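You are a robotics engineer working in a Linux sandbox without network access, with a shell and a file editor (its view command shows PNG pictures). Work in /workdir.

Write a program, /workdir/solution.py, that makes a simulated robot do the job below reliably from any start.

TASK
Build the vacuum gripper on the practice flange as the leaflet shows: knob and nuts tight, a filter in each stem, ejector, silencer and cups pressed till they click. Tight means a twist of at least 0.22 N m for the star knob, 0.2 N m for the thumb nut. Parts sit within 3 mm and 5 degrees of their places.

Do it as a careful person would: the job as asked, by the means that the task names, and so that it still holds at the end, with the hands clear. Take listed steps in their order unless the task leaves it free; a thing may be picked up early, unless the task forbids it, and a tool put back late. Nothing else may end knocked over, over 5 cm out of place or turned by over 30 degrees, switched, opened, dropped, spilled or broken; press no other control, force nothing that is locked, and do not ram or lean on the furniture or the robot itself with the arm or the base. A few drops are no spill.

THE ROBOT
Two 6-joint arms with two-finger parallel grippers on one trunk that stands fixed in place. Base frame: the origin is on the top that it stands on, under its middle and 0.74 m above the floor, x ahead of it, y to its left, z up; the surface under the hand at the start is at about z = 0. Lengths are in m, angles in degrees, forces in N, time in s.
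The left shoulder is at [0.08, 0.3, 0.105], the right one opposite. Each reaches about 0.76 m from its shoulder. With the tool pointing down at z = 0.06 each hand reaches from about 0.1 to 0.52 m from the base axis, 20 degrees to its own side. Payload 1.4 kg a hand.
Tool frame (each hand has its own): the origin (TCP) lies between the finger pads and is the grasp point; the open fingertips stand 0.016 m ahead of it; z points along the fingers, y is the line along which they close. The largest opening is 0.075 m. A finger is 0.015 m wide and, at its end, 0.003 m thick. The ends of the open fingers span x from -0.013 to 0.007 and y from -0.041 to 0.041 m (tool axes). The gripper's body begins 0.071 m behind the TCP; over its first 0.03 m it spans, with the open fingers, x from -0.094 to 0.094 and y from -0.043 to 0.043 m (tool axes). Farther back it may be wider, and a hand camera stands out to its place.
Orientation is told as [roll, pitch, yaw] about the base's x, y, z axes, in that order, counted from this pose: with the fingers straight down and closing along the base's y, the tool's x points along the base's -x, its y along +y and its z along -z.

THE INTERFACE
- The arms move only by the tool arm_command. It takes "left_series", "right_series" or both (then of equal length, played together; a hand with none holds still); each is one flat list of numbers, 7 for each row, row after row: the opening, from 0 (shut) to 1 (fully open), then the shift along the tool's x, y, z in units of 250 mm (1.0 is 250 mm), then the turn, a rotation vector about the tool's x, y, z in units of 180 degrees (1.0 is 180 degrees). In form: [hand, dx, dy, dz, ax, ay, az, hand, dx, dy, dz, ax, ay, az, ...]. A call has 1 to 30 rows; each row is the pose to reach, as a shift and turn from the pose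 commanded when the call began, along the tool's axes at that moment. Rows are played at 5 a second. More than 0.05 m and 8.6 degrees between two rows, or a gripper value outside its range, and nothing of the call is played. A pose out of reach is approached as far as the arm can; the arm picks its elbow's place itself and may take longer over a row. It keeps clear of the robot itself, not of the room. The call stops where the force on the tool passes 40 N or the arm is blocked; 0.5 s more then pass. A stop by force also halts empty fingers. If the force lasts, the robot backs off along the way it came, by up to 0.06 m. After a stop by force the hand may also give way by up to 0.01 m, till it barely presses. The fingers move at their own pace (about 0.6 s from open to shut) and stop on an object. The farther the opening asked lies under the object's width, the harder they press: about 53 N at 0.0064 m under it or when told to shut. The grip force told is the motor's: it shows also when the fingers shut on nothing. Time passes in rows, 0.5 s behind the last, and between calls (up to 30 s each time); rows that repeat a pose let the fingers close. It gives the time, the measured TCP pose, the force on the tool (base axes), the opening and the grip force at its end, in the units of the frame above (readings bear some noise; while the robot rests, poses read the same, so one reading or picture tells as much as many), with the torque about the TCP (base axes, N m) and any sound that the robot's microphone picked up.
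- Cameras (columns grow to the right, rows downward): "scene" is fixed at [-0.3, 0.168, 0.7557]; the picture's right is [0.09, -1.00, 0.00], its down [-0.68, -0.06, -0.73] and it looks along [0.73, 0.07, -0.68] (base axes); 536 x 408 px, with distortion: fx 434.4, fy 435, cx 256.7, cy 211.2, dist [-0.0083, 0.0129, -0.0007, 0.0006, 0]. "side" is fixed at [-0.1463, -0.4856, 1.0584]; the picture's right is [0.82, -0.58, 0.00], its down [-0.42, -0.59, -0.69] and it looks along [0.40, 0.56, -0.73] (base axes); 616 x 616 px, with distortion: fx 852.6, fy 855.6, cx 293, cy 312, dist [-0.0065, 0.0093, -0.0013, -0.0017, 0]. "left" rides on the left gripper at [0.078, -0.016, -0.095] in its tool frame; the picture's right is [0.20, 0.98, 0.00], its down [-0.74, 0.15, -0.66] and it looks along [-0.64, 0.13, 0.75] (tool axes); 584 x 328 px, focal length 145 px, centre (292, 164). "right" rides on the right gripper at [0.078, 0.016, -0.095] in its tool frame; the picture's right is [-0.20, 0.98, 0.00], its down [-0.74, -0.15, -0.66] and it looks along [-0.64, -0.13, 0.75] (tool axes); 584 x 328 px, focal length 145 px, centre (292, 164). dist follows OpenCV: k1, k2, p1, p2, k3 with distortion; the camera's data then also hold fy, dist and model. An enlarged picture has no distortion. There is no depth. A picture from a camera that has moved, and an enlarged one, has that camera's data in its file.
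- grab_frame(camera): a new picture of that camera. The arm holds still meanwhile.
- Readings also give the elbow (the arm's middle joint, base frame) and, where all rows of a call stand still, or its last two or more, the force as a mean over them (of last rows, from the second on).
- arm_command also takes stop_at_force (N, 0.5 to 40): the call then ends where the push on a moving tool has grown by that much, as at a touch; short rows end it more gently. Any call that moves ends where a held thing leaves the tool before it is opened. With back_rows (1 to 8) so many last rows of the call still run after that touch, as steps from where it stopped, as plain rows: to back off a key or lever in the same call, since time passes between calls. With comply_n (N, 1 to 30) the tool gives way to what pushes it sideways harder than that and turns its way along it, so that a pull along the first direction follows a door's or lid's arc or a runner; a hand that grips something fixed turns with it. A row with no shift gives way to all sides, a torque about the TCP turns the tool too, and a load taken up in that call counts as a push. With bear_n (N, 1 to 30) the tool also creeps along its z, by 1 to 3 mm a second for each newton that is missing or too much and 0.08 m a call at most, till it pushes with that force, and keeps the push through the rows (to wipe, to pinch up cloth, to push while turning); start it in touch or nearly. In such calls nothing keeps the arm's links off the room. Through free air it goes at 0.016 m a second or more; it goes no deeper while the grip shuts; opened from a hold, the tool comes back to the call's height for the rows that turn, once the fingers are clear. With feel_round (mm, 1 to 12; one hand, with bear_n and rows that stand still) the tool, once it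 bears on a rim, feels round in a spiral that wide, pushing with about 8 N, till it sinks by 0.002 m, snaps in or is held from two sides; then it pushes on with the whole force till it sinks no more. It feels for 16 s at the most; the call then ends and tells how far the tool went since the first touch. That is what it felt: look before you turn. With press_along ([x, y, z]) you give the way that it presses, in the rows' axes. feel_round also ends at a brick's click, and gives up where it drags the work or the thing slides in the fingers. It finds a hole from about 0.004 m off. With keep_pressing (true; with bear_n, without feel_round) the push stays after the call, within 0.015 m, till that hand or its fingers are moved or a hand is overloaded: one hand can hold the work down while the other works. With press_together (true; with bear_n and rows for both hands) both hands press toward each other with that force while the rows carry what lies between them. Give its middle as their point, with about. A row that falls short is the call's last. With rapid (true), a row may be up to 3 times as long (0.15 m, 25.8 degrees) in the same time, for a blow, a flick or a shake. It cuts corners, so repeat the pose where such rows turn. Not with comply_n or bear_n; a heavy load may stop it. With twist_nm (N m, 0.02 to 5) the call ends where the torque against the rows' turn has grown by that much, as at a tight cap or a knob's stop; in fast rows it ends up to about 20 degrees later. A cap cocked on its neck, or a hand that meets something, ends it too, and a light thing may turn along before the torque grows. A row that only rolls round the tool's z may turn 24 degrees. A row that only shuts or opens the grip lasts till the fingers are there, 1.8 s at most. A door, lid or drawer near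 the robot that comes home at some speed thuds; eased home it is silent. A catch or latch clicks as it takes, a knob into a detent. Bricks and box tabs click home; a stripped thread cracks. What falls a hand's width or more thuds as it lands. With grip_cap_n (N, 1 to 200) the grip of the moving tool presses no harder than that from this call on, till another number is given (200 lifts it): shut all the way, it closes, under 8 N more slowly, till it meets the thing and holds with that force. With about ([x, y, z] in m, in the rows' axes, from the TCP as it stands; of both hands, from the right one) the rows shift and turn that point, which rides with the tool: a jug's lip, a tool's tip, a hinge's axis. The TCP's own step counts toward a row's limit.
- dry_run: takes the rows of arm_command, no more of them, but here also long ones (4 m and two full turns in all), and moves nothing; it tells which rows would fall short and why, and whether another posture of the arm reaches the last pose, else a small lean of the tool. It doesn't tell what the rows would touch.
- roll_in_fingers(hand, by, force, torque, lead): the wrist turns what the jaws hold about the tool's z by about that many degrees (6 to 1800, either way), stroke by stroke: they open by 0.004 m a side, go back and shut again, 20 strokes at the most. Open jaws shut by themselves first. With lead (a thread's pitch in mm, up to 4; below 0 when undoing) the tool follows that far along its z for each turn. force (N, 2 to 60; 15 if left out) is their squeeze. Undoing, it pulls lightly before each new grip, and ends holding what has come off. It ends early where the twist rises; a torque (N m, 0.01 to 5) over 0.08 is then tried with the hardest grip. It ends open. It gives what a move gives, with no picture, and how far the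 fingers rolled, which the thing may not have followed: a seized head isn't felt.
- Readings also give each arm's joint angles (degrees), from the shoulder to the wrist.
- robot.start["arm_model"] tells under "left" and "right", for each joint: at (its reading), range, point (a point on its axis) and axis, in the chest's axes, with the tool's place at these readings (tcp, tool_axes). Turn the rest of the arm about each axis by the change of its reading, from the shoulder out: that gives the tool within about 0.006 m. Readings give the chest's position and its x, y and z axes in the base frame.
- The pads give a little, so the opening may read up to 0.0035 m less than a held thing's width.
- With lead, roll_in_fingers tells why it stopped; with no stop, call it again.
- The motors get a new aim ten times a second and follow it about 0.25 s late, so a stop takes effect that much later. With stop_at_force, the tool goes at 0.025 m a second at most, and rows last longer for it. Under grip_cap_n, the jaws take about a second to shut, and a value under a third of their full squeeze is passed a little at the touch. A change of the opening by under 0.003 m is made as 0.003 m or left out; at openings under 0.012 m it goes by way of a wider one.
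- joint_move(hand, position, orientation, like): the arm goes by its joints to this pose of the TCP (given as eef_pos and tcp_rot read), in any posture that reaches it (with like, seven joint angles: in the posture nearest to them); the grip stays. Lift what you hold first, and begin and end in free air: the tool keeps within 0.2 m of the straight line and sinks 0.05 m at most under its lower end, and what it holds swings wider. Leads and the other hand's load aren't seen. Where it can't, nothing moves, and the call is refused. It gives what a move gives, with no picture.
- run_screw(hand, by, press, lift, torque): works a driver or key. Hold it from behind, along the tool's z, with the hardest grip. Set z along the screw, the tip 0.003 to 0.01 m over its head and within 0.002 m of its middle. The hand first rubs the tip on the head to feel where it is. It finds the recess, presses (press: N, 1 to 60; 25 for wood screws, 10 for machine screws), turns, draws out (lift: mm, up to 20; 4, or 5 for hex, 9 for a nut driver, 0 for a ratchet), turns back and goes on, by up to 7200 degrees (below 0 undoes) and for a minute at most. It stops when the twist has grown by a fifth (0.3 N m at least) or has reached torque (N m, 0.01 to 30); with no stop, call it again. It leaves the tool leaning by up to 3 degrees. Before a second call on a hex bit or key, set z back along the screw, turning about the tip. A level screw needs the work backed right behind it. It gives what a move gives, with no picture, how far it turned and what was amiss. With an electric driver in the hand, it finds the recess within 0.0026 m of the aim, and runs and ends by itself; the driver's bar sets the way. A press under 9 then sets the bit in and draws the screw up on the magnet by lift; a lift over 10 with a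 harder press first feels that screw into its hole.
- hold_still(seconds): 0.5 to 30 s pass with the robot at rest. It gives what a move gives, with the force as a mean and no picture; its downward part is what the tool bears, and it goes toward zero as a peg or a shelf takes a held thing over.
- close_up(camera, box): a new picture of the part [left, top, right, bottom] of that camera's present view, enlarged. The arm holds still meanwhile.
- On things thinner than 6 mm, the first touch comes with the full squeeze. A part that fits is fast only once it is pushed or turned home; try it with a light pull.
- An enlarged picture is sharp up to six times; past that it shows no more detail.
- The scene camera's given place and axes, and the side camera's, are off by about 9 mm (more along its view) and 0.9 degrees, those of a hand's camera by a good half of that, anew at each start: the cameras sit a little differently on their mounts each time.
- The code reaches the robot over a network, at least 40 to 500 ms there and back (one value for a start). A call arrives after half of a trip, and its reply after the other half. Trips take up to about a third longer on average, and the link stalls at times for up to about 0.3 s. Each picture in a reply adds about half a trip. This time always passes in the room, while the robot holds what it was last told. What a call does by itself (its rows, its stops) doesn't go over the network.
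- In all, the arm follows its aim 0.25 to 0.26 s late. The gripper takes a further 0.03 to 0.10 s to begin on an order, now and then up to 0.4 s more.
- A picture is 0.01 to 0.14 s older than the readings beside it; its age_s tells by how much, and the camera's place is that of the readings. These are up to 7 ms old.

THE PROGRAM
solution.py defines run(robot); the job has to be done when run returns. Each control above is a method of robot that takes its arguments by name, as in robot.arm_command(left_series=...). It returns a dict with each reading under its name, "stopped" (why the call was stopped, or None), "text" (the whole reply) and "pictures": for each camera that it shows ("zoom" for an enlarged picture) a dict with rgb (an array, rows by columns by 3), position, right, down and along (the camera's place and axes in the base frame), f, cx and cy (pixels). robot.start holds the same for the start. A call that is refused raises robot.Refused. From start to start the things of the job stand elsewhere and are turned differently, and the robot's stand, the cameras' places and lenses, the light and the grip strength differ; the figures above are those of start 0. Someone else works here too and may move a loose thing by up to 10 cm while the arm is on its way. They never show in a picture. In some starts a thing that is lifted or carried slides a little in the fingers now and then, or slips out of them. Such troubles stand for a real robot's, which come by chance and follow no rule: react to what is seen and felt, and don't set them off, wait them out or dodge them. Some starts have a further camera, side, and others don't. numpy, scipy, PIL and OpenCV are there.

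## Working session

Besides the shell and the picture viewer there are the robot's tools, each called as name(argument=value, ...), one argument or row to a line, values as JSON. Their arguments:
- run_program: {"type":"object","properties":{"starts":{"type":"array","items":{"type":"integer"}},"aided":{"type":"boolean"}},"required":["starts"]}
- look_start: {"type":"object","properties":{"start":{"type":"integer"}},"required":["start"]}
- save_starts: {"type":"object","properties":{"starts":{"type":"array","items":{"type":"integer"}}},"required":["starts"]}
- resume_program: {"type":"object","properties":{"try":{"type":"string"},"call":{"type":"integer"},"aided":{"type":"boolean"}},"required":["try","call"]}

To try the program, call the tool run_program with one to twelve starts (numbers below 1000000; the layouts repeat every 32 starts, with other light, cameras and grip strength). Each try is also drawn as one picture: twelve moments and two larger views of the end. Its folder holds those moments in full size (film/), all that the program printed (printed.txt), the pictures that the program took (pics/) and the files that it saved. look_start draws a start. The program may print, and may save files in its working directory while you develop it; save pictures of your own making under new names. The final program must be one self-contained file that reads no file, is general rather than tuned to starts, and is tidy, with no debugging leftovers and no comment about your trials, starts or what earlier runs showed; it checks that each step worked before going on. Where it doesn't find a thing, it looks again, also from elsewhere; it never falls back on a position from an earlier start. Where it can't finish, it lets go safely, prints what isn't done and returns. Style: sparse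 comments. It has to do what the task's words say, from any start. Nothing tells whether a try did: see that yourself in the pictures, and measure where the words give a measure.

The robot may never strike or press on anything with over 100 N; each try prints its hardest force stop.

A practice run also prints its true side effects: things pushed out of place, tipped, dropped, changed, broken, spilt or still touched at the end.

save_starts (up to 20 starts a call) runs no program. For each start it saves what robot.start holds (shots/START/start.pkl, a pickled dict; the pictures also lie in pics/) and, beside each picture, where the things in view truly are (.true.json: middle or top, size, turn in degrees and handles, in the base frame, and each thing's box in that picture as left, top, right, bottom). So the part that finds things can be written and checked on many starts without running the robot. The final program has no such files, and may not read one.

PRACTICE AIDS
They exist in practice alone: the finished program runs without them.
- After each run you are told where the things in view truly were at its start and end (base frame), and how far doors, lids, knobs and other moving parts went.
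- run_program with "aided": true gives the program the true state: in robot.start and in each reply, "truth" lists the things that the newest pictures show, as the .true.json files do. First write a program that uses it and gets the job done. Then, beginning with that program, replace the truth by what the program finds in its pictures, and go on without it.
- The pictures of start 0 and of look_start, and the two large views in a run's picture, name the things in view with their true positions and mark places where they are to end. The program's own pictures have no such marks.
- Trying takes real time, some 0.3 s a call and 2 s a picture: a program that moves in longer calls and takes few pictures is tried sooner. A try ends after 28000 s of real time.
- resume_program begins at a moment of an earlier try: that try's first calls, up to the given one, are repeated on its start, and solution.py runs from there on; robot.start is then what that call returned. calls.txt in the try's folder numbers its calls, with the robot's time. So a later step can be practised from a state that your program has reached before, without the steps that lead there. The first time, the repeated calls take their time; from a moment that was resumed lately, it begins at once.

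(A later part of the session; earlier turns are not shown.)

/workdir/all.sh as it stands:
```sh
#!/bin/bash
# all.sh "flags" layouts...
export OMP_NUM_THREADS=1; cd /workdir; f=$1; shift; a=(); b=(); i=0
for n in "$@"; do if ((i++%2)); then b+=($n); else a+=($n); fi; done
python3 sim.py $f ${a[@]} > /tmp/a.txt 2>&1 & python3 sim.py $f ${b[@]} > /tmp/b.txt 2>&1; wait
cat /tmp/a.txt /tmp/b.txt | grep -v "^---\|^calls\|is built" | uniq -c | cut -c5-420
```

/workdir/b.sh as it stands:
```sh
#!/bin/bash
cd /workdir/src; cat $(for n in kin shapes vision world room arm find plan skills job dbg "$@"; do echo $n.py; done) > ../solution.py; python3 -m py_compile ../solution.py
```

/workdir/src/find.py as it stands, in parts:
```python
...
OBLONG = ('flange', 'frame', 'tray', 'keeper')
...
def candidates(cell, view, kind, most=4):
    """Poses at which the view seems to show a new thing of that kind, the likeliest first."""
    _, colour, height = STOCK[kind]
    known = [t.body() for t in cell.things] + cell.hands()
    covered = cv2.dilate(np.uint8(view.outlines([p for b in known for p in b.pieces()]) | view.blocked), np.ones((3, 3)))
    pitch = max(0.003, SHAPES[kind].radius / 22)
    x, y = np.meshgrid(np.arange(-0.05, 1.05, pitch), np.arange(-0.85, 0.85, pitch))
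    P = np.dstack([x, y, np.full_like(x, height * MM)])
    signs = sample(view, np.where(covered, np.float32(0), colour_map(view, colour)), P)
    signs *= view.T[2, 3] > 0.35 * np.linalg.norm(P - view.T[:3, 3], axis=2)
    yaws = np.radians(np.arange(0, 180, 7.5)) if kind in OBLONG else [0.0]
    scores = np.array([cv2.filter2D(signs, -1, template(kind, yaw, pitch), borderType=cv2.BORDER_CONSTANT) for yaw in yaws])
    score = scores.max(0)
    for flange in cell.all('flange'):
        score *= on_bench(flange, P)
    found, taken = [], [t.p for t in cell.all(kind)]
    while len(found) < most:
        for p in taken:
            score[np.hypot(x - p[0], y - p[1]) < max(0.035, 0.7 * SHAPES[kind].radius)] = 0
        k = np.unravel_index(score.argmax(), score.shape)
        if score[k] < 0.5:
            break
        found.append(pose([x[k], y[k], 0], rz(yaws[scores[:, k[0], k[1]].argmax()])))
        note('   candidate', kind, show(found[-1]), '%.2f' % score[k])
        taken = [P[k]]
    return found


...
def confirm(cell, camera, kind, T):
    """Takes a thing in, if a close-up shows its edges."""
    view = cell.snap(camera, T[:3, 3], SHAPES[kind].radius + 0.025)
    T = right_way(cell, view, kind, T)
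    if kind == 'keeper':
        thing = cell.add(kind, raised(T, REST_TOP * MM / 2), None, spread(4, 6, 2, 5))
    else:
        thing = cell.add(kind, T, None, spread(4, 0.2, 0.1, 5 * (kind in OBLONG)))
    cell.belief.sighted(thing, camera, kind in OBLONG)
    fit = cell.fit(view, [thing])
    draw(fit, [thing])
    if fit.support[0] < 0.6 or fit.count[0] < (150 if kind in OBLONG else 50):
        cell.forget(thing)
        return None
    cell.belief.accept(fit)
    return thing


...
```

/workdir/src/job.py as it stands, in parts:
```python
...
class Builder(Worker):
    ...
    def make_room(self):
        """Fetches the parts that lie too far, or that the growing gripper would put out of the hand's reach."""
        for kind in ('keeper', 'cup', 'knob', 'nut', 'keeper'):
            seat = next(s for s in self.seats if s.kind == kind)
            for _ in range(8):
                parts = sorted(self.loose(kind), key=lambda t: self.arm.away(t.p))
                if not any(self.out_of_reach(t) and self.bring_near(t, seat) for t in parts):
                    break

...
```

```bash
cd /workdir; python3 - <<'E'
s=open('src/job.py').read()
s=s.replace("for kind in ('keeper', 'cup', 'knob', 'nut', 'keeper'):","for kind in ('keeper', 'cup', 'knob', 'nut', 'stem', 'filter', 'keeper'):")
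open('src/job.py','w').write(s)
E
grep -n -B6 -A3 "SIM" /tmp/s/3/notes.txt | cut -c1-200;  grep -n -B4 -A3 "SIM" /tmp/s/0/notes.txt | head -20| cut -c1-200; grep -n -B6 -A3 "SIM" /tmp/s/11/notes.txt | cut -c1-200; time ./all.sh keep 1 4
```

```text
142-[309 579] lifted [ 1.6  0.  21.1] [-170.1   -1.5   98.5] [0. 0. 0.]
143-[309 579] route [(0, 12), (12, 7)] cost 27 worst 0.15
144-[314 591]   at [-0.  0. 17.] [  -0.     0.  -103.4] [0. 0. 0.]
145-[315 594]   at [0.  0.1 4.5] [  -0.     0.1 -103.4] [0.   0.   1.33]
146-[316 595]   at [0.  0.1 4.1] [  -0.     0.2 -103.4] [0.   0.   2.31]
147-[318 602] stroke 0 200 False 0.06 [] [0.   0.   1.51] 0.025 [-87.    0.   32.1] [   0.     0.  -103.4]
148:[319 604] SIM touch finger nut -0.4  None
149-[324 618] stroke 1 200 False 0.16 [] [0. 0. 0.] 0.025 [-87.    0.   32.4] [   0.     0.  -103.4]
150-[330 632] stroke 2 200 False -0.02 [] [0. 0. 0.] 0.025 [-87.    0.   31.9] [   0.     0.  -103.4]
151-[334 646] stroke 3 200 False 0.04 [] [0. 0. 0.] 0.025 [-87.    0.   31.3] [   0.     0.  -103.4]
--
164-[376 743] took silencer 0.017 [10.5 -0.  28.3] [ 160.3  -27.  -141.7]
165-[379 746] lifted [10.5  0.  28.3] [ 160.3  -27.  -141.7] [0. 0. 0.]
166-[379 746] route [(0, 7)] cost 11 worst 0.23
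167-[384 756]   at [ 0. -0. 15.] [ 0.  -0.  47.2] [0. 0. 0.]
168-[385 758]   at [0.  0.1 0.5] [ 0.  -0.1 47.2] [0. 0. 0.]
169-[386 759]   at [ 0.1  0.1 -0.9] [ 0.  -0.1 47.2] [0.   0.   2.36]
170:[388 761] SIM touch finger stem -3.9 held silencer
171-[389 763] HEARD snap None
172-[389 763] press 19 [ 0.    0.   22.69] 0.017 ['snap']
173-[393 768] inspect silencer 1.00 [0. 0. 0.] [ 0.   0.  47.2]
201-[436 763]   at [-0.1  0.1  4.6] [  -0.2   -0.  -153.3] [0.   0.   1.11]
202-[437 764]   at [-0.1  0.1  4.2] [  -0.2   -0.  -153.3] [0.   0.   2.15]
203-[439 772] stroke 0 200 False -0.01 [] [0.   0.   0.79] 0.025 [87.  -0.  32.2] [   0.     0.  -153.3]
204-[445 786] stroke 1 200 False 0.07 [] [0. 0. 0.] 0.025 [87.  -0.  32.4] [   0.     0.  -153.3]
205:[446 788] SIM touch finger nut -0.5  None
206-[451 802] stroke 2 200 False -0.03 [] [0.   0.   0.23] 0.025 [87.  -0.  31.9] [   0.     0.  -153.3]
207:[452 803] SIM touch finger nut -0.5  None
208-[455 815] stroke 3 200 False -0.00 [] [0.   0.   0.23] 0.025 [87.  -0.  31.3] [   0.     0.  -153.3]
209:[456 816] SIM touch finger nut -0.5  None
210-[459 828] stroke 4 200 False 0.00 [] [0.   0.   0.23] 0.025 [87.  -0.  30.8] [   0.     0.  -153.3]
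211:[460 830] SIM touch finger nut -0.5  None
212-[463 842] stroke 5 200 False 0.02 [] [0.   0.   0.23] 0.025 [87.  -0.  30.2] [   0.     0.  -153.3]
213:[464 843] SIM touch finger nut -0.5  None
214-[469 857] stroke 6 200 False 0.06 [] [0.   0.   0.22] 0.025 [87.  -0.  29.7] [   0.     0.  -153.3]
215:[470 858] SIM touch finger nut -0.5  None
216-[475 872] stroke 7 200 False 0.00 [] [0.   0.   0.23] 0.025 [87.  -0.  29.1] [   0.     0.  -153.3]
217:[476 873] SIM touch finger nut -0.5  None
218-[479 885] stroke 8 200 False -0.02 [] [0.   0.   0.23] 0.025 [87.  -0.  28.6] [   0.     0.  -153.3]
219:[480 887] SIM touch finger nut -0.5  None
220-[483 894] STOP None the torque grew
116-[242 413]   at [-0.   0.  25.8] [-0. -0. -0.] [0. 0. 0.]
117-[243 416]   at [-0.   0.  -0.9] [ 0.  0. -0.] [0.   0.   2.41]
118-[247 420] inspect keeper 1.00 [0. 0. 0.] [0. 0. 0.]
119-[247 420] ===== keeper 7 real 12 cpu 334
120-[247 420] set aside keeper [649. 320.  12.] [  0.   0. -59.] -> [453.4 473.    0. ] [  0.    0.  -66.3] 1.00
121-[247 420] route [(0, 1), (1, 8), (8, 7)] cost 18 worst 0.47
122:[251 427] SIM touch body keeper 3.5  None
123-[252 429] take keeper [-0.01 -0.36 -0.15] [0. 0. 0.]
124-[253 430] took keeper 0.033 [ 4.2 -0.  17.2] [143.  -0. -90.]
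125-[256 434] lifted [ 4.2  0.  17.2] [143.  -0. -90.] [0. 0. 0.]
  6 stem: no stem is to be seen
  1 Giving up: the stem could not be fitted. Not fitted: stem, stem, stem, stem, keeper, keeper, nut, nut, silencer, ejector, filter, filter, filter, filter, cup, cup, cup, cup.
  1 1: sim 921s pics 478 aside 4 drags 2 troubles 6 BAD ['stem', 'stem', 'stem', 'stem', 'keeper', 'keeper', 'nut', 'nut', 'silencer', 'ejector', 'filter', 'filter', 'filter', 'filter', 'cup', 'cup', 'cup', 'cup'] ['[302] touch load tray -0.9 held cup', '[302] touch finger tray -0.4 held cup']
  1 4: sim 1214s pics 179 aside 3 drags 1 troubles 0 BAD [] []
real	2m53.097s
user	4m11.878s
sys	0m2.012s
```

```bash
cd /workdir; grep -n "tray" /tmp/s/1/notes.txt | head -30 | cut -c1-200; head -60 /tmp/s/1/notes.txt | cut -c1-180
```

```text
12:[10 10]    candidate tray [402.4  60.6   0. ] [ 0.  0. 60.] 0.55
13:[11 10]    look left tray75/128 x2 3 
25:[15 10]    candidate tray [402.4  60.6   0. ] [ 0.  0. 60.] 0.61
26:[16 10]    look side tray85/134 x2 7 
43:[22 10]    candidate tray [402.4  48.8   0. ] [ 0.  0. 60.] 0.52
44:[23 10]    look scene tray75/137 x2 11 
51:[26 18]    candidate tray [402.4  60.6   0. ] [ 0.  0. 60.] 0.64
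52:[27 18]    look left tray87/147 x2 5 
55:[29 18]    candidate tray [402.4  54.7   0. ] [ 0.  0. 60.] 0.52
56:[30 18]    look scene tray79/122 x2 6 
60:[33 24]    candidate tray [402.4  60.6   0. ] [ 0.  0. 60.] 0.60
61:[34 24]    look side tray85/135 x2 5 
63:[35 24]    candidate tray [402.4  54.7   0. ] [ 0.  0. 60.] 0.59
64:[36 24]    look scene tray75/138 x2 5 
68:[39 30]    candidate tray [402.4  60.6   0. ] [ 0.  0. 60.] 0.56
69:[40 30]    look side tray83/121 x2 5 
71:[41 30]    candidate tray [402.4  54.7   0. ] [ 0.  0. 60.] 0.59
72:[42 30]    look scene tray75/137 x2 5 
76:[45 35]    candidate tray [402.4  60.6   0. ] [ 0.  0. 60.] 0.60
77:[46 35]    look side tray84/135 x2 5 
79:[47 35]    candidate tray [402.4  54.7   0. ] [ 0.  0. 60.] 0.59
80:[48 35]    look scene tray75/137 x2 5 
88:[55 46]    candidate tray [402.4  60.6   0. ] [ 0.  0. 60.] 0.60
89:[56 46]    look side tray84/135 x2 5 
91:[57 46]    candidate tray [402.4  54.7   0. ] [ 0.  0. 60.] 0.59
92:[58 46]    look scene tray75/138 x2 5 
95:[60 52]    candidate tray [402.4  54.7   0. ] [ 0.  0. 60.] 0.55
96:[61 52]    look left tray77/134 x2 5 
102:[66 59]    candidate tray [402.4  60.6   0. ] [ 0.  0. 60.] 0.60
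103:[67 59]    look side tray85/134 x2 5 
[0 0]    candidate flange [463.  267.6   0. ] [ 0.  0. 45.] 0.68
[1 0]    look left flan94/499 x2 2 
[2 3] route [(0, 7)] cost 3 worst 0.00
[5 6]    look left fing95/149 fing82/143 x2 7 
[7 8]    look left fing95/149 fing80/113 x2 1 
[7 8] route [(0, 7)] cost 3 worst 0.00
[9 10]    look left flan94/500 x2 0 
[9 10] leaflet left 0.90 [ -4. 288.   0.] [ 0.  0. -1.]
[9 10]    candidate frame [489.5 438.3   0. ] [ 0.   0.  67.5] 0.81
[10 10]    look left fram91/500 x2 1 
[10 10] found frame left [493.3 440.7   0. ] [  -0.     0.  -111.5]
[10 10]    candidate tray [402.4  60.6   0. ] [ 0.  0. 60.] 0.55
[11 10]    look left tray75/128 x2 3 
[11 10]    candidate keeper [737.8 325.4   0. ] [  0.    0.  157.5] 0.79
[11 10]    candidate keeper [665.9 344.1   0. ] [  0.   0. 150.] 0.71
[11 10]    candidate keeper [687.7 387.9   0. ] [  0.    0.  157.5] 0.51
[12 10]    look left keep100/251 x2 1 
[12 10] found keeper left [735.8 326.6  11.6] [ -0.    0.2 155.5]
[13 10]    look left keep100/236 x2 12 
[13 10] found keeper left [669.4 356.   12.2] [ -0.   -0.  155.4]
[13 10]    candidate cup [346. 257.   0.] [0. 0. 0.] 0.91
[14 10]    look left cup100/168 x2 2 
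[14 10] found cup left [340.6 256.9  -0. ] [-0. -0.  0.]
[15 10]    look side flan91/198 fram91/500 keep100/89 keep100/99 cup100/77 x2 2 
[15 10]    candidate tray [402.4  60.6   0. ] [ 0.  0. 60.] 0.61
[16 10]    look side tray85/134 x2 7 
[16 10]    candidate cup [178. 164.   0.] [0. 0. 0.] 0.93
[16 10]    candidate cup [313. 125.   0.] [0. 0. 0.] 0.90
[16 10]    candidate cup [256. -40.   0.] [0. 0. 0.] 0.89
[17 10]    look side cup100/178 x2 1 
[17 10] found cup side [173.9 163.1  -0. ] [-0. -0.  0.]
[18 10]    look side cup100/186 x2 3 
[18 10] found cup side [306.1 125.7  -0. ] [-0.  0. -0.]
[19 10]    look side cup100/182 x2 2 
[19 10] found cup side [250.9 -40.7  -0. ] [-0.  0. -0.]
[19 10]    candidate knob [253. 218.   0.] [0. 0. 0.] 0.95
[20 10]    look side knob100/107 x2 1 
[20 10] found knob side [253.6 218.6  -0. ] [-0.  0. -0.]
[20 10]    candidate nut [232. 140.   0.] [0. 0. 0.] 0.86
[21 10]    look side nut100/137 x2 0 
[21 10] found nut side [232.2 139.7   0. ] [-0. -0.  0.]
[22 10]    look scene fram81/323 cup100/160 cup100/197 cup100/200 knob89/110 x2 4 
[22 10]    candidate tray [402.4  48.8   0. ] [ 0.  0. 60.] 0.52
[23 10]    look scene tray75/137 x2 11 
[23 10]    candidate nut [172. 257.   0.] [0. 0. 0.] 0.85
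[23 10]    candidate nut [382.  -7.   0.] [0. 0. 0.] 0.53
[24 10]    look scene nut100/128 x2 0 
[24 10] found nut scene [169.6 256.5  -0. ] [ 0. -0. -0.]
[24 10] route [(0, 7)] cost 6 worst 0.00
[26 18]    look left flan93/500 fram89/500 keep83/249 cup100/175 cup100/165 cup100/190 knob100/61 nut100/102 x2 1 
[26 18]    candidate tray [402.4  60.6   0. ] [ 0.  0. 60.] 0.64
[27 18]    look left tray87/147 x2 5 
[28 18]    look side fram84/500 keep96/250 keep96/250 cup100/178 cup100/185 cup100/182 knob91/58 nut97/137 x2 0 
[29 18]    look scene fram78/218 cup100/79 cup100/114 cup100/200 knob86/86 nut95/128 x2 0 
[29 18]    candidate tray [402.4  54.7   0. ] [ 0.  0. 60.] 0.52
[30 18]    look scene tray79/122 x2 6 
[30 18] route [(0, 7)] cost 12 worst 0.00
[32 24]    look left fram86/261 keep96/249 keep98/250 x2 1 
[33 24]    look side flan90/500 fram86/397 keep95/187 keep100/62 cup100/187 cup100/178 cup100/185 cup100/182 knob89/107 nut96/137 nut93/81 x2 0 
[33 24]    candidate tray [402.4  60.6   0. ] [ 0.  0. 60.] 0.60
```

```bash
cd /workdir; python3 - <<'E'
s=open('src/find.py').read()
s=s.replace("fit.count[0] < (150 if kind in OBLONG else 50):","fit.count[0] < (150 if kind == 'flange' else 80 if kind in OBLONG else 50):")
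s=s.replace("        if score[k] < 0.5:\n","        if score[k] < (0.4 if kind == 'tray' else 0.5):\n")
open('src/find.py','w').write(s)
E
./b.sh; export OMP_NUM_THREADS=1; nohup nice -n 19 python3 sim.py mock $(seq 0 31) > /tmp/all_mock.txt 2>&1 &
```

```text
(no output)
```

run_program(
  starts=[36,32,35,42],
  aided=true,
)

```text
start 36: the program ran to its end; ended at 1555 s after 976 calls; force stops 0; side effects: none; picture: runs/039_start36/film.png
truly, at the start (base frame, m): gripper frame middle [0.545, 0.533, 0.02], turned -131.0 degrees; cup stem middle [0.421, 0.054, 0.029], turned -135.0 degrees; filter middle [0.385, 0.089, 0.016], turned -135.0 degrees; cup stem middle [0.387, 0.02, 0.029], turned -135.0 degrees; filter middle [0.351, 0.055, 0.016], turned -135.0 degrees; cup stem middle [0.353, -0.014, 0.029], turned -135.0 degrees; filter middle [0.317, 0.021, 0.016], turned -135.0 degrees; cup stem middle [0.319, -0.048, 0.029], turned -135.0 degrees; filter middle [0.283, -0.013, 0.016], turned -135.0 degrees; keeper plate middle [0.636, 0.369, 0.016], turned -43.0 degrees; keeper plate middle [0.688, 0.32, 0.016], turned -43.0 degrees; star knob middle [0.221, 0.241, 0.008], turned -146.0 degrees; suction cup middle [0.366, 0.269, 0.018], turned -140.0 degrees; suction cup middle [0.301, 0.136, 0.018], turned -164.0 degrees; suction cup middle [0.16, 0.124, 0.018], turned -163.0 degrees; suction cup middle [0.129, 0.0, 0.018], turned -119.0 degrees
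truly, at the end (base frame, m): gripper frame middle [0.451, 0.259, 0.062], turned -135.0 degrees; cup stem middle [0.478, 0.356, 0.073], turned -94.0 degrees; filter middle [0.548, 0.285, 0.098], turned -106.0 degrees; cup stem middle [0.354, 0.234, 0.073], turned -108.0 degrees; filter middle [0.354, 0.234, 0.098], turned -109.0 degrees; cup stem middle [0.424, 0.163, 0.073], turned -108.0 degrees; filter middle [0.424, 0.163, 0.098], turned -108.0 degrees; cup stem middle [0.548, 0.285, 0.073], turned -83.0 degrees; filter middle [0.477, 0.356, 0.098], turned -73.0 degrees; keeper plate middle [0.39, 0.198, 0.066], turned -135.0 degrees; keeper plate middle [0.514, 0.321, 0.066], turned -135.0 degrees; star knob middle [0.451, 0.26, 0.066], turned -124.0 degrees; suction cup middle [0.424, 0.163, 0.107], turned -155.0 degrees; suction cup middle [0.478, 0.356, 0.107], turned -125.0 degrees; suction cup middle [0.354, 0.234, 0.107], turned -129.0 degrees; suction cup middle [0.548, 0.285, 0.107], turned -45.0 degrees
filter: a pose lies out of reach
filter: a pose lies out of reach
filter: a pose lies out of reach
filter: a pose lies out of reach
filter: a pose lies out of reach
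The gripper is built.
calls 976 real 2140 cpu 88

start 32: the program ran to its end; ended at 1528 s after 799 calls; force stops 0; side effects: none; picture: runs/039_start32/film.png
truly, at the start (base frame, m): gripper frame middle [0.612, 0.511, 0.02], turned -167.0 degrees; cup stem middle [0.458, 0.109, 0.029], turned -120.0 degrees; filter middle [0.414, 0.134, 0.016], turned -120.0 degrees; cup stem middle [0.434, 0.067, 0.029], turned -120.0 degrees; filter middle [0.39, 0.092, 0.016], turned -120.0 degrees; cup stem middle [0.41, 0.026, 0.029], turned -120.0 degrees; filter middle [0.367, 0.05, 0.016], turned -120.0 degrees; cup stem middle [0.386, -0.016, 0.029], turned -120.0 degrees; filter middle [0.343, 0.009, 0.016], turned -120.0 degrees; keeper plate middle [0.754, 0.437, 0.016], turned -47.0 degrees; keeper plate middle [0.803, 0.384, 0.016], turned -47.0 degrees; star knob middle [0.214, 0.264, 0.008], turned -124.0 degrees; suction cup middle [0.334, 0.231, 0.018], turned -146.0 degrees; suction cup middle [0.301, 0.128, 0.018], turned -155.0 degrees; suction cup middle [0.226, 0.064, 0.018], turned -155.0 degrees; suction cup middle [0.169, -0.046, 0.018], turned -143.0 degrees
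truly, at the end (base frame, m): gripper frame middle [0.451, 0.26, 0.062], turned -135.0 degrees; cup stem middle [0.549, 0.287, 0.073], turned -96.0 degrees; filter middle [0.414, 0.136, 0.016], turned -119.0 degrees; cup stem middle [0.477, 0.357, 0.073], turned -80.0 degrees; filter middle [0.391, 0.095, 0.016], turned -117.0 degrees; cup stem middle [0.426, 0.163, 0.073], turned -101.0 degrees; filter middle [0.367, 0.053, 0.016], turned -119.0 degrees; cup stem middle [0.355, 0.233, 0.073], turned -89.0 degrees; filter middle [0.344, 0.011, 0.016], turned -118.0 degrees; keeper plate middle [0.513, 0.322, 0.066], turned -134.0 degrees; keeper plate middle [0.391, 0.198, 0.066], turned -135.0 degrees; star knob middle [0.451, 0.26, 0.066], turned -100.0 degrees; suction cup middle [0.3, 0.324, 0.018], turned -127.0 degrees; suction cup middle [0.301, 0.128, 0.018], turned -155.0 degrees; suction cup middle [0.226, 0.064, 0.018], turned -155.0 degrees; suction cup middle [0.169, -0.046, 0.018], turned -143.0 degrees
filter: a pose lies out of reach
filter: a pose lies out of reach
filter: a pose lies out of reach
filter: a pose lies out of reach
filter: a pose lies out of reach
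filter: a pose lies out of reach
Giving up: the filter could not be fitted. Not fitted: filter, filter, filter, filter, cup, cup, cup, cup.
calls 799 real 2065 cpu 74

start 35: the program ran to its end; ended at 1527 s after 832 calls; force stops 1, the hardest at 40 N; side effects: none; picture: runs/039_start35/film.png
truly, at the start (base frame, m): gripper frame middle [0.253, 0.376, 0.02], turned -99.0 degrees; cup stem middle [0.399, -0.014, 0.029], turned -95.0 degrees; filter middle [0.349, -0.01, 0.016], turned -95.0 degrees; cup stem middle [0.395, -0.062, 0.029], turned -95.0 degrees; filter middle [0.345, -0.058, 0.016], turned -95.0 degrees; cup stem middle [0.391, -0.11, 0.029], turned -95.0 degrees; filter middle [0.341, -0.105, 0.016], turned -95.0 degrees; cup stem middle [0.387, -0.157, 0.029], turned -95.0 degrees; filter middle [0.337, -0.153, 0.016], turned -95.0 degrees; keeper plate middle [0.381, 0.499, 0.016], turned -5.0 degrees; keeper plate middle [0.453, 0.492, 0.016], turned -5.0 degrees; star knob middle [0.172, 0.107, 0.008], turned -68.0 degrees; suction cup middle [0.202, -0.012, 0.018], turned -90.0 degrees; suction cup middle [0.261, -0.099, 0.018], turned -90.0 degrees; suction cup middle [0.191, -0.161, 0.018], turned -71.0 degrees; suction cup middle [0.173, -0.231, 0.018], turned -100.0 degrees
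truly, at the end (base frame, m): gripper frame middle [0.285, 0.153, 0.062], turned -90.0 degrees; cup stem middle [0.336, 0.066, 0.073], turned -92.0 degrees; filter middle [0.351, -0.007, 0.016], turned -93.0 degrees; cup stem middle [0.236, 0.066, 0.073], turned -101.0 degrees; filter middle [0.348, -0.055, 0.016], turned -93.0 degrees; cup stem middle [0.336, 0.24, 0.073], turned -57.0 degrees; cup stem middle [0.236, 0.24, 0.073], turned -34.0 degrees; keeper plate middle [0.286, 0.066, 0.066], turned -90.0 degrees; keeper plate middle [0.286, 0.239, 0.066], turned -90.0 degrees; star knob middle [0.285, 0.152, 0.066], turned 22.0 degrees; suction cup middle [0.202, -0.012, 0.018], turned -90.0 degrees; suction cup middle [0.261, -0.099, 0.018], turned -90.0 degrees; suction cup middle [0.191, -0.161, 0.018], turned -71.0 degrees; suction cup middle [0.173, -0.231, 0.018], turned -100.0 degrees; thumb nut middle [0.286, 0.24, 0.078], turned -15.0 degrees; thumb nut middle [0.285, 0.066, 0.078], turned -29.0 degrees
nut: the nut does not go in
nut: the nut does not go in
nut: the nut does not go in
ejector: the arm stopped (row 1 (row 1: the arm would meet the robot's body; short by 0.013 m and 3.0 degrees))
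ejector: the fingers missed the ejector
ejector: the fingers missed the ejector
ejector: the arm stopped (stopped in row 1 (left hand): the force on the tool passed its limit at 40 N (the readings are from after the stop); the commanded pose is now the measured one)
ejector: the fingers missed the ejector
ejector: the fingers missed the ejector
Giving up: the ejector could not be fitted. Not fitted: ejector, filter, filter, filter, filter, cup, cup, cup, cup.
calls 832 real 2125 cpu 70

start 42: the program ran to its end; ended at 1616 s after 997 calls; force stops 0; side effects: none; picture: runs/039_start42/film.png
truly, at the start (base frame, m): gripper frame middle [0.512, 0.46, 0.02], turned -151.0 degrees; cup stem middle [0.471, 0.062, 0.029], turned -146.0 degrees; filter middle [0.443, 0.103, 0.016], turned -146.0 degrees; cup stem middle [0.431, 0.035, 0.029], turned -146.0 degrees; filter middle [0.403, 0.076, 0.016], turned -146.0 degrees; cup stem middle [0.391, 0.008, 0.029], turned -146.0 degrees; filter middle [0.363, 0.049, 0.016], turned -146.0 degrees; cup stem middle [0.352, -0.02, 0.029], turned -146.0 degrees; filter middle [0.324, 0.022, 0.016], turned -146.0 degrees; keeper plate middle [0.668, 0.343, 0.016], turned -45.0 degrees; keeper plate middle [0.719, 0.292, 0.016], turned -45.0 degrees; star knob middle [0.323, 0.26, 0.008], turned -163.0 degrees; suction cup middle [0.328, 0.138, 0.018], turned -138.0 degrees; suction cup middle [0.265, 0.097, 0.018], turned -127.0 degrees; suction cup middle [0.215, 0.189, 0.018], turned -128.0 degrees; suction cup middle [0.16, 0.019, 0.018], turned -126.0 degrees
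truly, at the end (base frame, m): gripper frame middle [0.451, 0.26, 0.062], turned -135.0 degrees; cup stem middle [0.354, 0.234, 0.073], turned -128.0 degrees; filter middle [0.354, 0.234, 0.098], turned -116.0 degrees; cup stem middle [0.478, 0.357, 0.073], turned -103.0 degrees; filter middle [0.478, 0.357, 0.098], turned -108.0 degrees; cup stem middle [0.424, 0.163, 0.073], turned -123.0 degrees; filter middle [0.548, 0.286, 0.098], turned -107.0 degrees; cup stem middle [0.548, 0.286, 0.073], turned -101.0 degrees; filter middle [0.424, 0.163, 0.098], turned -119.0 degrees; keeper plate middle [0.389, 0.198, 0.066], turned -135.0 degrees; keeper plate middle [0.513, 0.321, 0.066], turned -135.0 degrees; star knob middle [0.451, 0.26, 0.066], turned -87.0 degrees; suction cup middle [0.424, 0.163, 0.107], turned -126.0 degrees; suction cup middle [0.548, 0.286, 0.107], turned -83.0 degrees; suction cup middle [0.354, 0.234, 0.107], turned -135.0 degrees; suction cup middle [0.478, 0.357, 0.107], turned -48.0 degrees
knob: the knob does not go in
filter: a pose lies out of reach
filter: a pose lies out of reach
The gripper is built.
calls 997 real 2217 cpu 91
```

```bash
cd /workdir; grep -v "^---\|^calls\|is built" /tmp/all_mock.txt | uniq -c | cut -c5-330; grep -n -A28 "===== filter" runs/039_start32/notes.txt | cut -c1-220 | head -60
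```

```text
  1 0: sim 1227s pics 166 aside 3 drags 2 troubles 0 BAD [] ['[447] touch finger nut -0.5  None', '[453] touch finger nut -0.5  None', '[457] touch finger nut -0.5  None', '[461] touch finger nut -0.5  None', '[465] touch finger nut -0.5  None', '[471] touch finger nut -0.5  None', '[477] touch finger nut -0.5  None', '[481]
  1 1: sim 1257s pics 176 aside 5 drags 2 troubles 0 BAD [] []
  1 2: sim 1211s pics 167 aside 3 drags 2 troubles 0 BAD [] []
  1 3: sim 1053s pics 141 aside 0 drags 0 troubles 0 BAD [] ['[320] touch finger nut -0.4  None', '[389] touch finger stem -3.9 held silencer']
  1 4: sim 1184s pics 163 aside 3 drags 1 troubles 0 BAD [] []
  6 nut: no nut can be brought to its place
  1 Giving up: the nut could not be fitted. Not fitted: nut, silencer, ejector, filter, filter, filter, filter, cup, cup, cup, cup.
  1 5: sim 596s pics 73 aside 0 drags 0 troubles 6 BAD ['nut', 'silencer', 'ejector', 'filter', 'filter', 'filter', 'filter', 'cup', 'cup', 'cup', 'cup'] []
  1 6: sim 1108s pics 150 aside 1 drags 0 troubles 0 BAD [] []
  1 7: sim 1262s pics 171 aside 4 drags 2 troubles 0 BAD [] []
  1 8: sim 1239s pics 171 aside 4 drags 2 troubles 0 BAD [] []
  1 9: sim 1238s pics 171 aside 4 drags 2 troubles 0 BAD [] []
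  1 10: sim 1190s pics 162 aside 2 drags 2 troubles 0 BAD [] []
  1 11: sim 1157s pics 161 aside 3 drags 0 troubles 0 BAD [] ['[252] touch body keeper 3.5  None']
  1 12: sim 1202s pics 165 aside 3 drags 2 troubles 0 BAD [] ['[98] touch load flange -0.9 held frame', '[427] touch finger nut -0.6  None', '[439] touch finger nut -0.4  None', '[443] touch finger nut -0.6  None', '[451] touch finger nut -0.6  None', '[457] touch finger nut -0.6  None', '[463] touch finger nut -0.6  None', 
  1 13: sim 1212s pics 166 aside 3 drags 2 troubles 0 BAD [] ['[433] touch finger nut -0.6  None', '[445] touch finger nut -0.4  None', '[449] touch finger nut -0.6  None', '[457] touch finger nut -0.6  None', '[463] touch finger nut -0.6  None', '[469] touch finger nut -0.6  None', '[473] touch finger nut -0.6  None']
  6 keeper: no keeper can be brought to its place
  1 Giving up: the keeper could not be fitted. Not fitted: keeper, nut, nut, silencer, ejector, filter, filter, filter, filter, cup, cup, cup, cup.
  1 14: sim 480s pics 68 aside 2 drags 1 troubles 6 BAD ['keeper', 'nut', 'nut', 'silencer', 'ejector', 'filter', 'filter', 'filter', 'filter', 'cup', 'cup', 'cup', 'cup'] []
  1 15: sim 1246s pics 171 aside 4 drags 2 troubles 0 BAD [] []
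  1 16: sim 1201s pics 162 aside 2 drags 2 troubles 0 BAD [] []
  1 17: sim 1158s pics 159 aside 2 drags 1 troubles 0 BAD [] []
  1 18: sim 1220s pics 166 aside 3 drags 2 troubles 0 BAD [] []
  1 19: sim 1210s pics 168 aside 4 drags 1 troubles 0 BAD [] []
  1 20: sim 1191s pics 163 aside 2 drags 2 troubles 0 BAD [] ['[27] touch body flange 3.7  None']
  1 21: sim 1165s pics 159 aside 2 drags 1 troubles 0 BAD [] []
  6 cup: no cup can be brought to its place
  1 Giving up: the cup could not be fitted. Not fitted: cup.
  1 22: sim 1165s pics 150 aside 1 drags 2 troubles 6 BAD ['cup'] ['[255] touch body leaflet 3.7  None']
  1 23: sim 1239s pics 172 aside 4 drags 2 troubles 0 BAD [] []
  1 24: sim 1204s pics 162 aside 2 drags 2 troubles 0 BAD [] ['[672] touch finger cup -1.0 held cup']
  1 25: sim 1201s pics 161 aside 2 drags 2 troubles 0 BAD [] ['[420] touch finger nut -0.6  None', '[432] touch finger nut -0.4  None', '[436] touch finger nut -0.6  None', '[440] touch finger nut -0.6  None', '[444] touch finger nut -0.6  None', '[450] touch finger nut -0.6  None', '[456] touch finger nut -0.6  None', '[460
  1 26: sim 1271s pics 176 aside 5 drags 2 troubles 0 BAD [] []
  6 keeper: no keeper can be brought to its place
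  1 Giving up: the keeper could not be fitted. Not fitted: keeper, nut, nut, silencer, ejector, filter, filter, filter, filter, cup, cup, cup, cup.
  1 27: sim 461s pics 65 aside 1 drags 1 troubles 6 BAD ['keeper', 'nut', 'nut', 'silencer', 'ejector', 'filter', 'filter', 'filter', 'filter', 'cup', 'cup', 'cup', 'cup'] []
  1 28: sim 1231s pics 171 aside 4 drags 2 troubles 0 BAD [] []
  1 29: sim 1250s pics 171 aside 4 drags 2 troubles 0 BAD [] []
  1 30: sim 1221s pics 163 aside 2 drags 2 troubles 0 BAD [] ['[432] touch finger nut -0.5  None', '[444] touch finger nut -0.6  None', '[448] touch finger nut -0.6  None', '[456] touch finger nut -0.6  None', '[462] touch finger nut -0.6  None', '[468] touch finger nut -0.6  None', '[472] touch finger nut -0.6  None']
  1 31: sim 1168s pics 159 aside 2 drags 1 troubles 0 BAD [] []
463:[663 1318] ===== filter 12 real 1870 cpu 62
464-[663 1318] chose filter [390.4  91.8   4.2] [  -0.4   -0.  -119.5] cost 0.32 tilt 22 stroke 0
465-[663 1318] route [(0, 1), (1, 8), (8, 7)] cost 10 worst 0.32
466-[665 1323]    look left tray100/112 filt95/42 filt95/42 filt92/41 fram100/29 keep94/35 x2 18 
467-[667 1325]    look left tray100/13 filt92/41 filt88/42 filt88/18 x2 4 
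468-[669 1330] take filter [-1.21  0.46 -0.61] [ 0.1 -0.4  0.6]
469-[670 1331] took filter 0.0103 [ 9.6 -0.  32. ] [158.   -1.  -92.5]
470-[673 1334]    look left tray100/39 filt93/32 filt89/49 x2 19 
471-[673 1334] lifted [ 8.7 -0.  32.4] [161.8  -0.7 -92.7] [-0.6  0.5  0.2]
472-[673 1334] TROUBLE a pose lies out of reach
473-[675 1338] route [(0, 7)] cost 2 worst 0.00
474-[677 1339]    look left flan33/18 tray94/91 stem78/73 filt100/39 filt93/49 filt92/40 filt95/40 nut91/12 fram100/36 keep84/75 x2 5 
475-[680 1344]    look left tray97/35 filt95/24 filt91/49 filt88/17 x2 10 
476-[681 1348]   at [ 0.1 -0.3 17.6] [ 0.  -0.2  0.2] [-0.1  0.5  0.2]
477-[682 1350]   at [ 0.2 -0.3  1.4] [ 0.   0.2 -0.1] [-0.4  0.6  0.8]
478-[683 1352]   at [-0.6 -0.1 -0.2] [0.  0.1 0. ] [0.2 0.2 6.1]
479-[686 1356] chose filter [391.4  92.6   4.3] [  -0.5   -0.1 -119.5] cost 0.32 tilt 22 stroke 0
480-[686 1356] route [(0, 7)] cost 2 worst 0.00
481-[688 1358]    look left tray100/112 filt100/42 filt97/40 filt90/41 fram100/30 keep89/39 x2 11 
482-[690 1360]    look left tray100/17 filt92/41 filt88/43 filt88/18 x2 8 
483-[691 1362] take filter [ 0.6  -0.61  0.04] [ 0.2  0.1 -0.6]
484-[692 1364] took filter 0.0105 [ 7.2 -0.  32.1] [158.1  -0.9 -92.3]
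485-[695 1367]    look left tray100/40 filt97/38 filt93/44 x2 11 
486-[695 1367] lifted [ 6.5  0.1 32.4] [161.2  -0.7 -92.4] [-0.3  0.2 -0.2]
487-[695 1367] TROUBLE a pose lies out of reach
488-[697 1370] route [(0, 7)] cost 2 worst 0.00
489-[699 1372]    look left flan88/17 tray97/86 stem65/75 filt97/42 filt95/44 filt92/41 filt95/41 nut73/26 fram100/37 keep87/72 x2 2 
490-[702 1377]    look left tray100/35 filt90/41 filt93/44 filt89/19 x2 5 
491-[703 1380]   at [-0.3  0.1 16.7] [0.  0.1 0.1] [ 0.4  0.3 -0.4]
```

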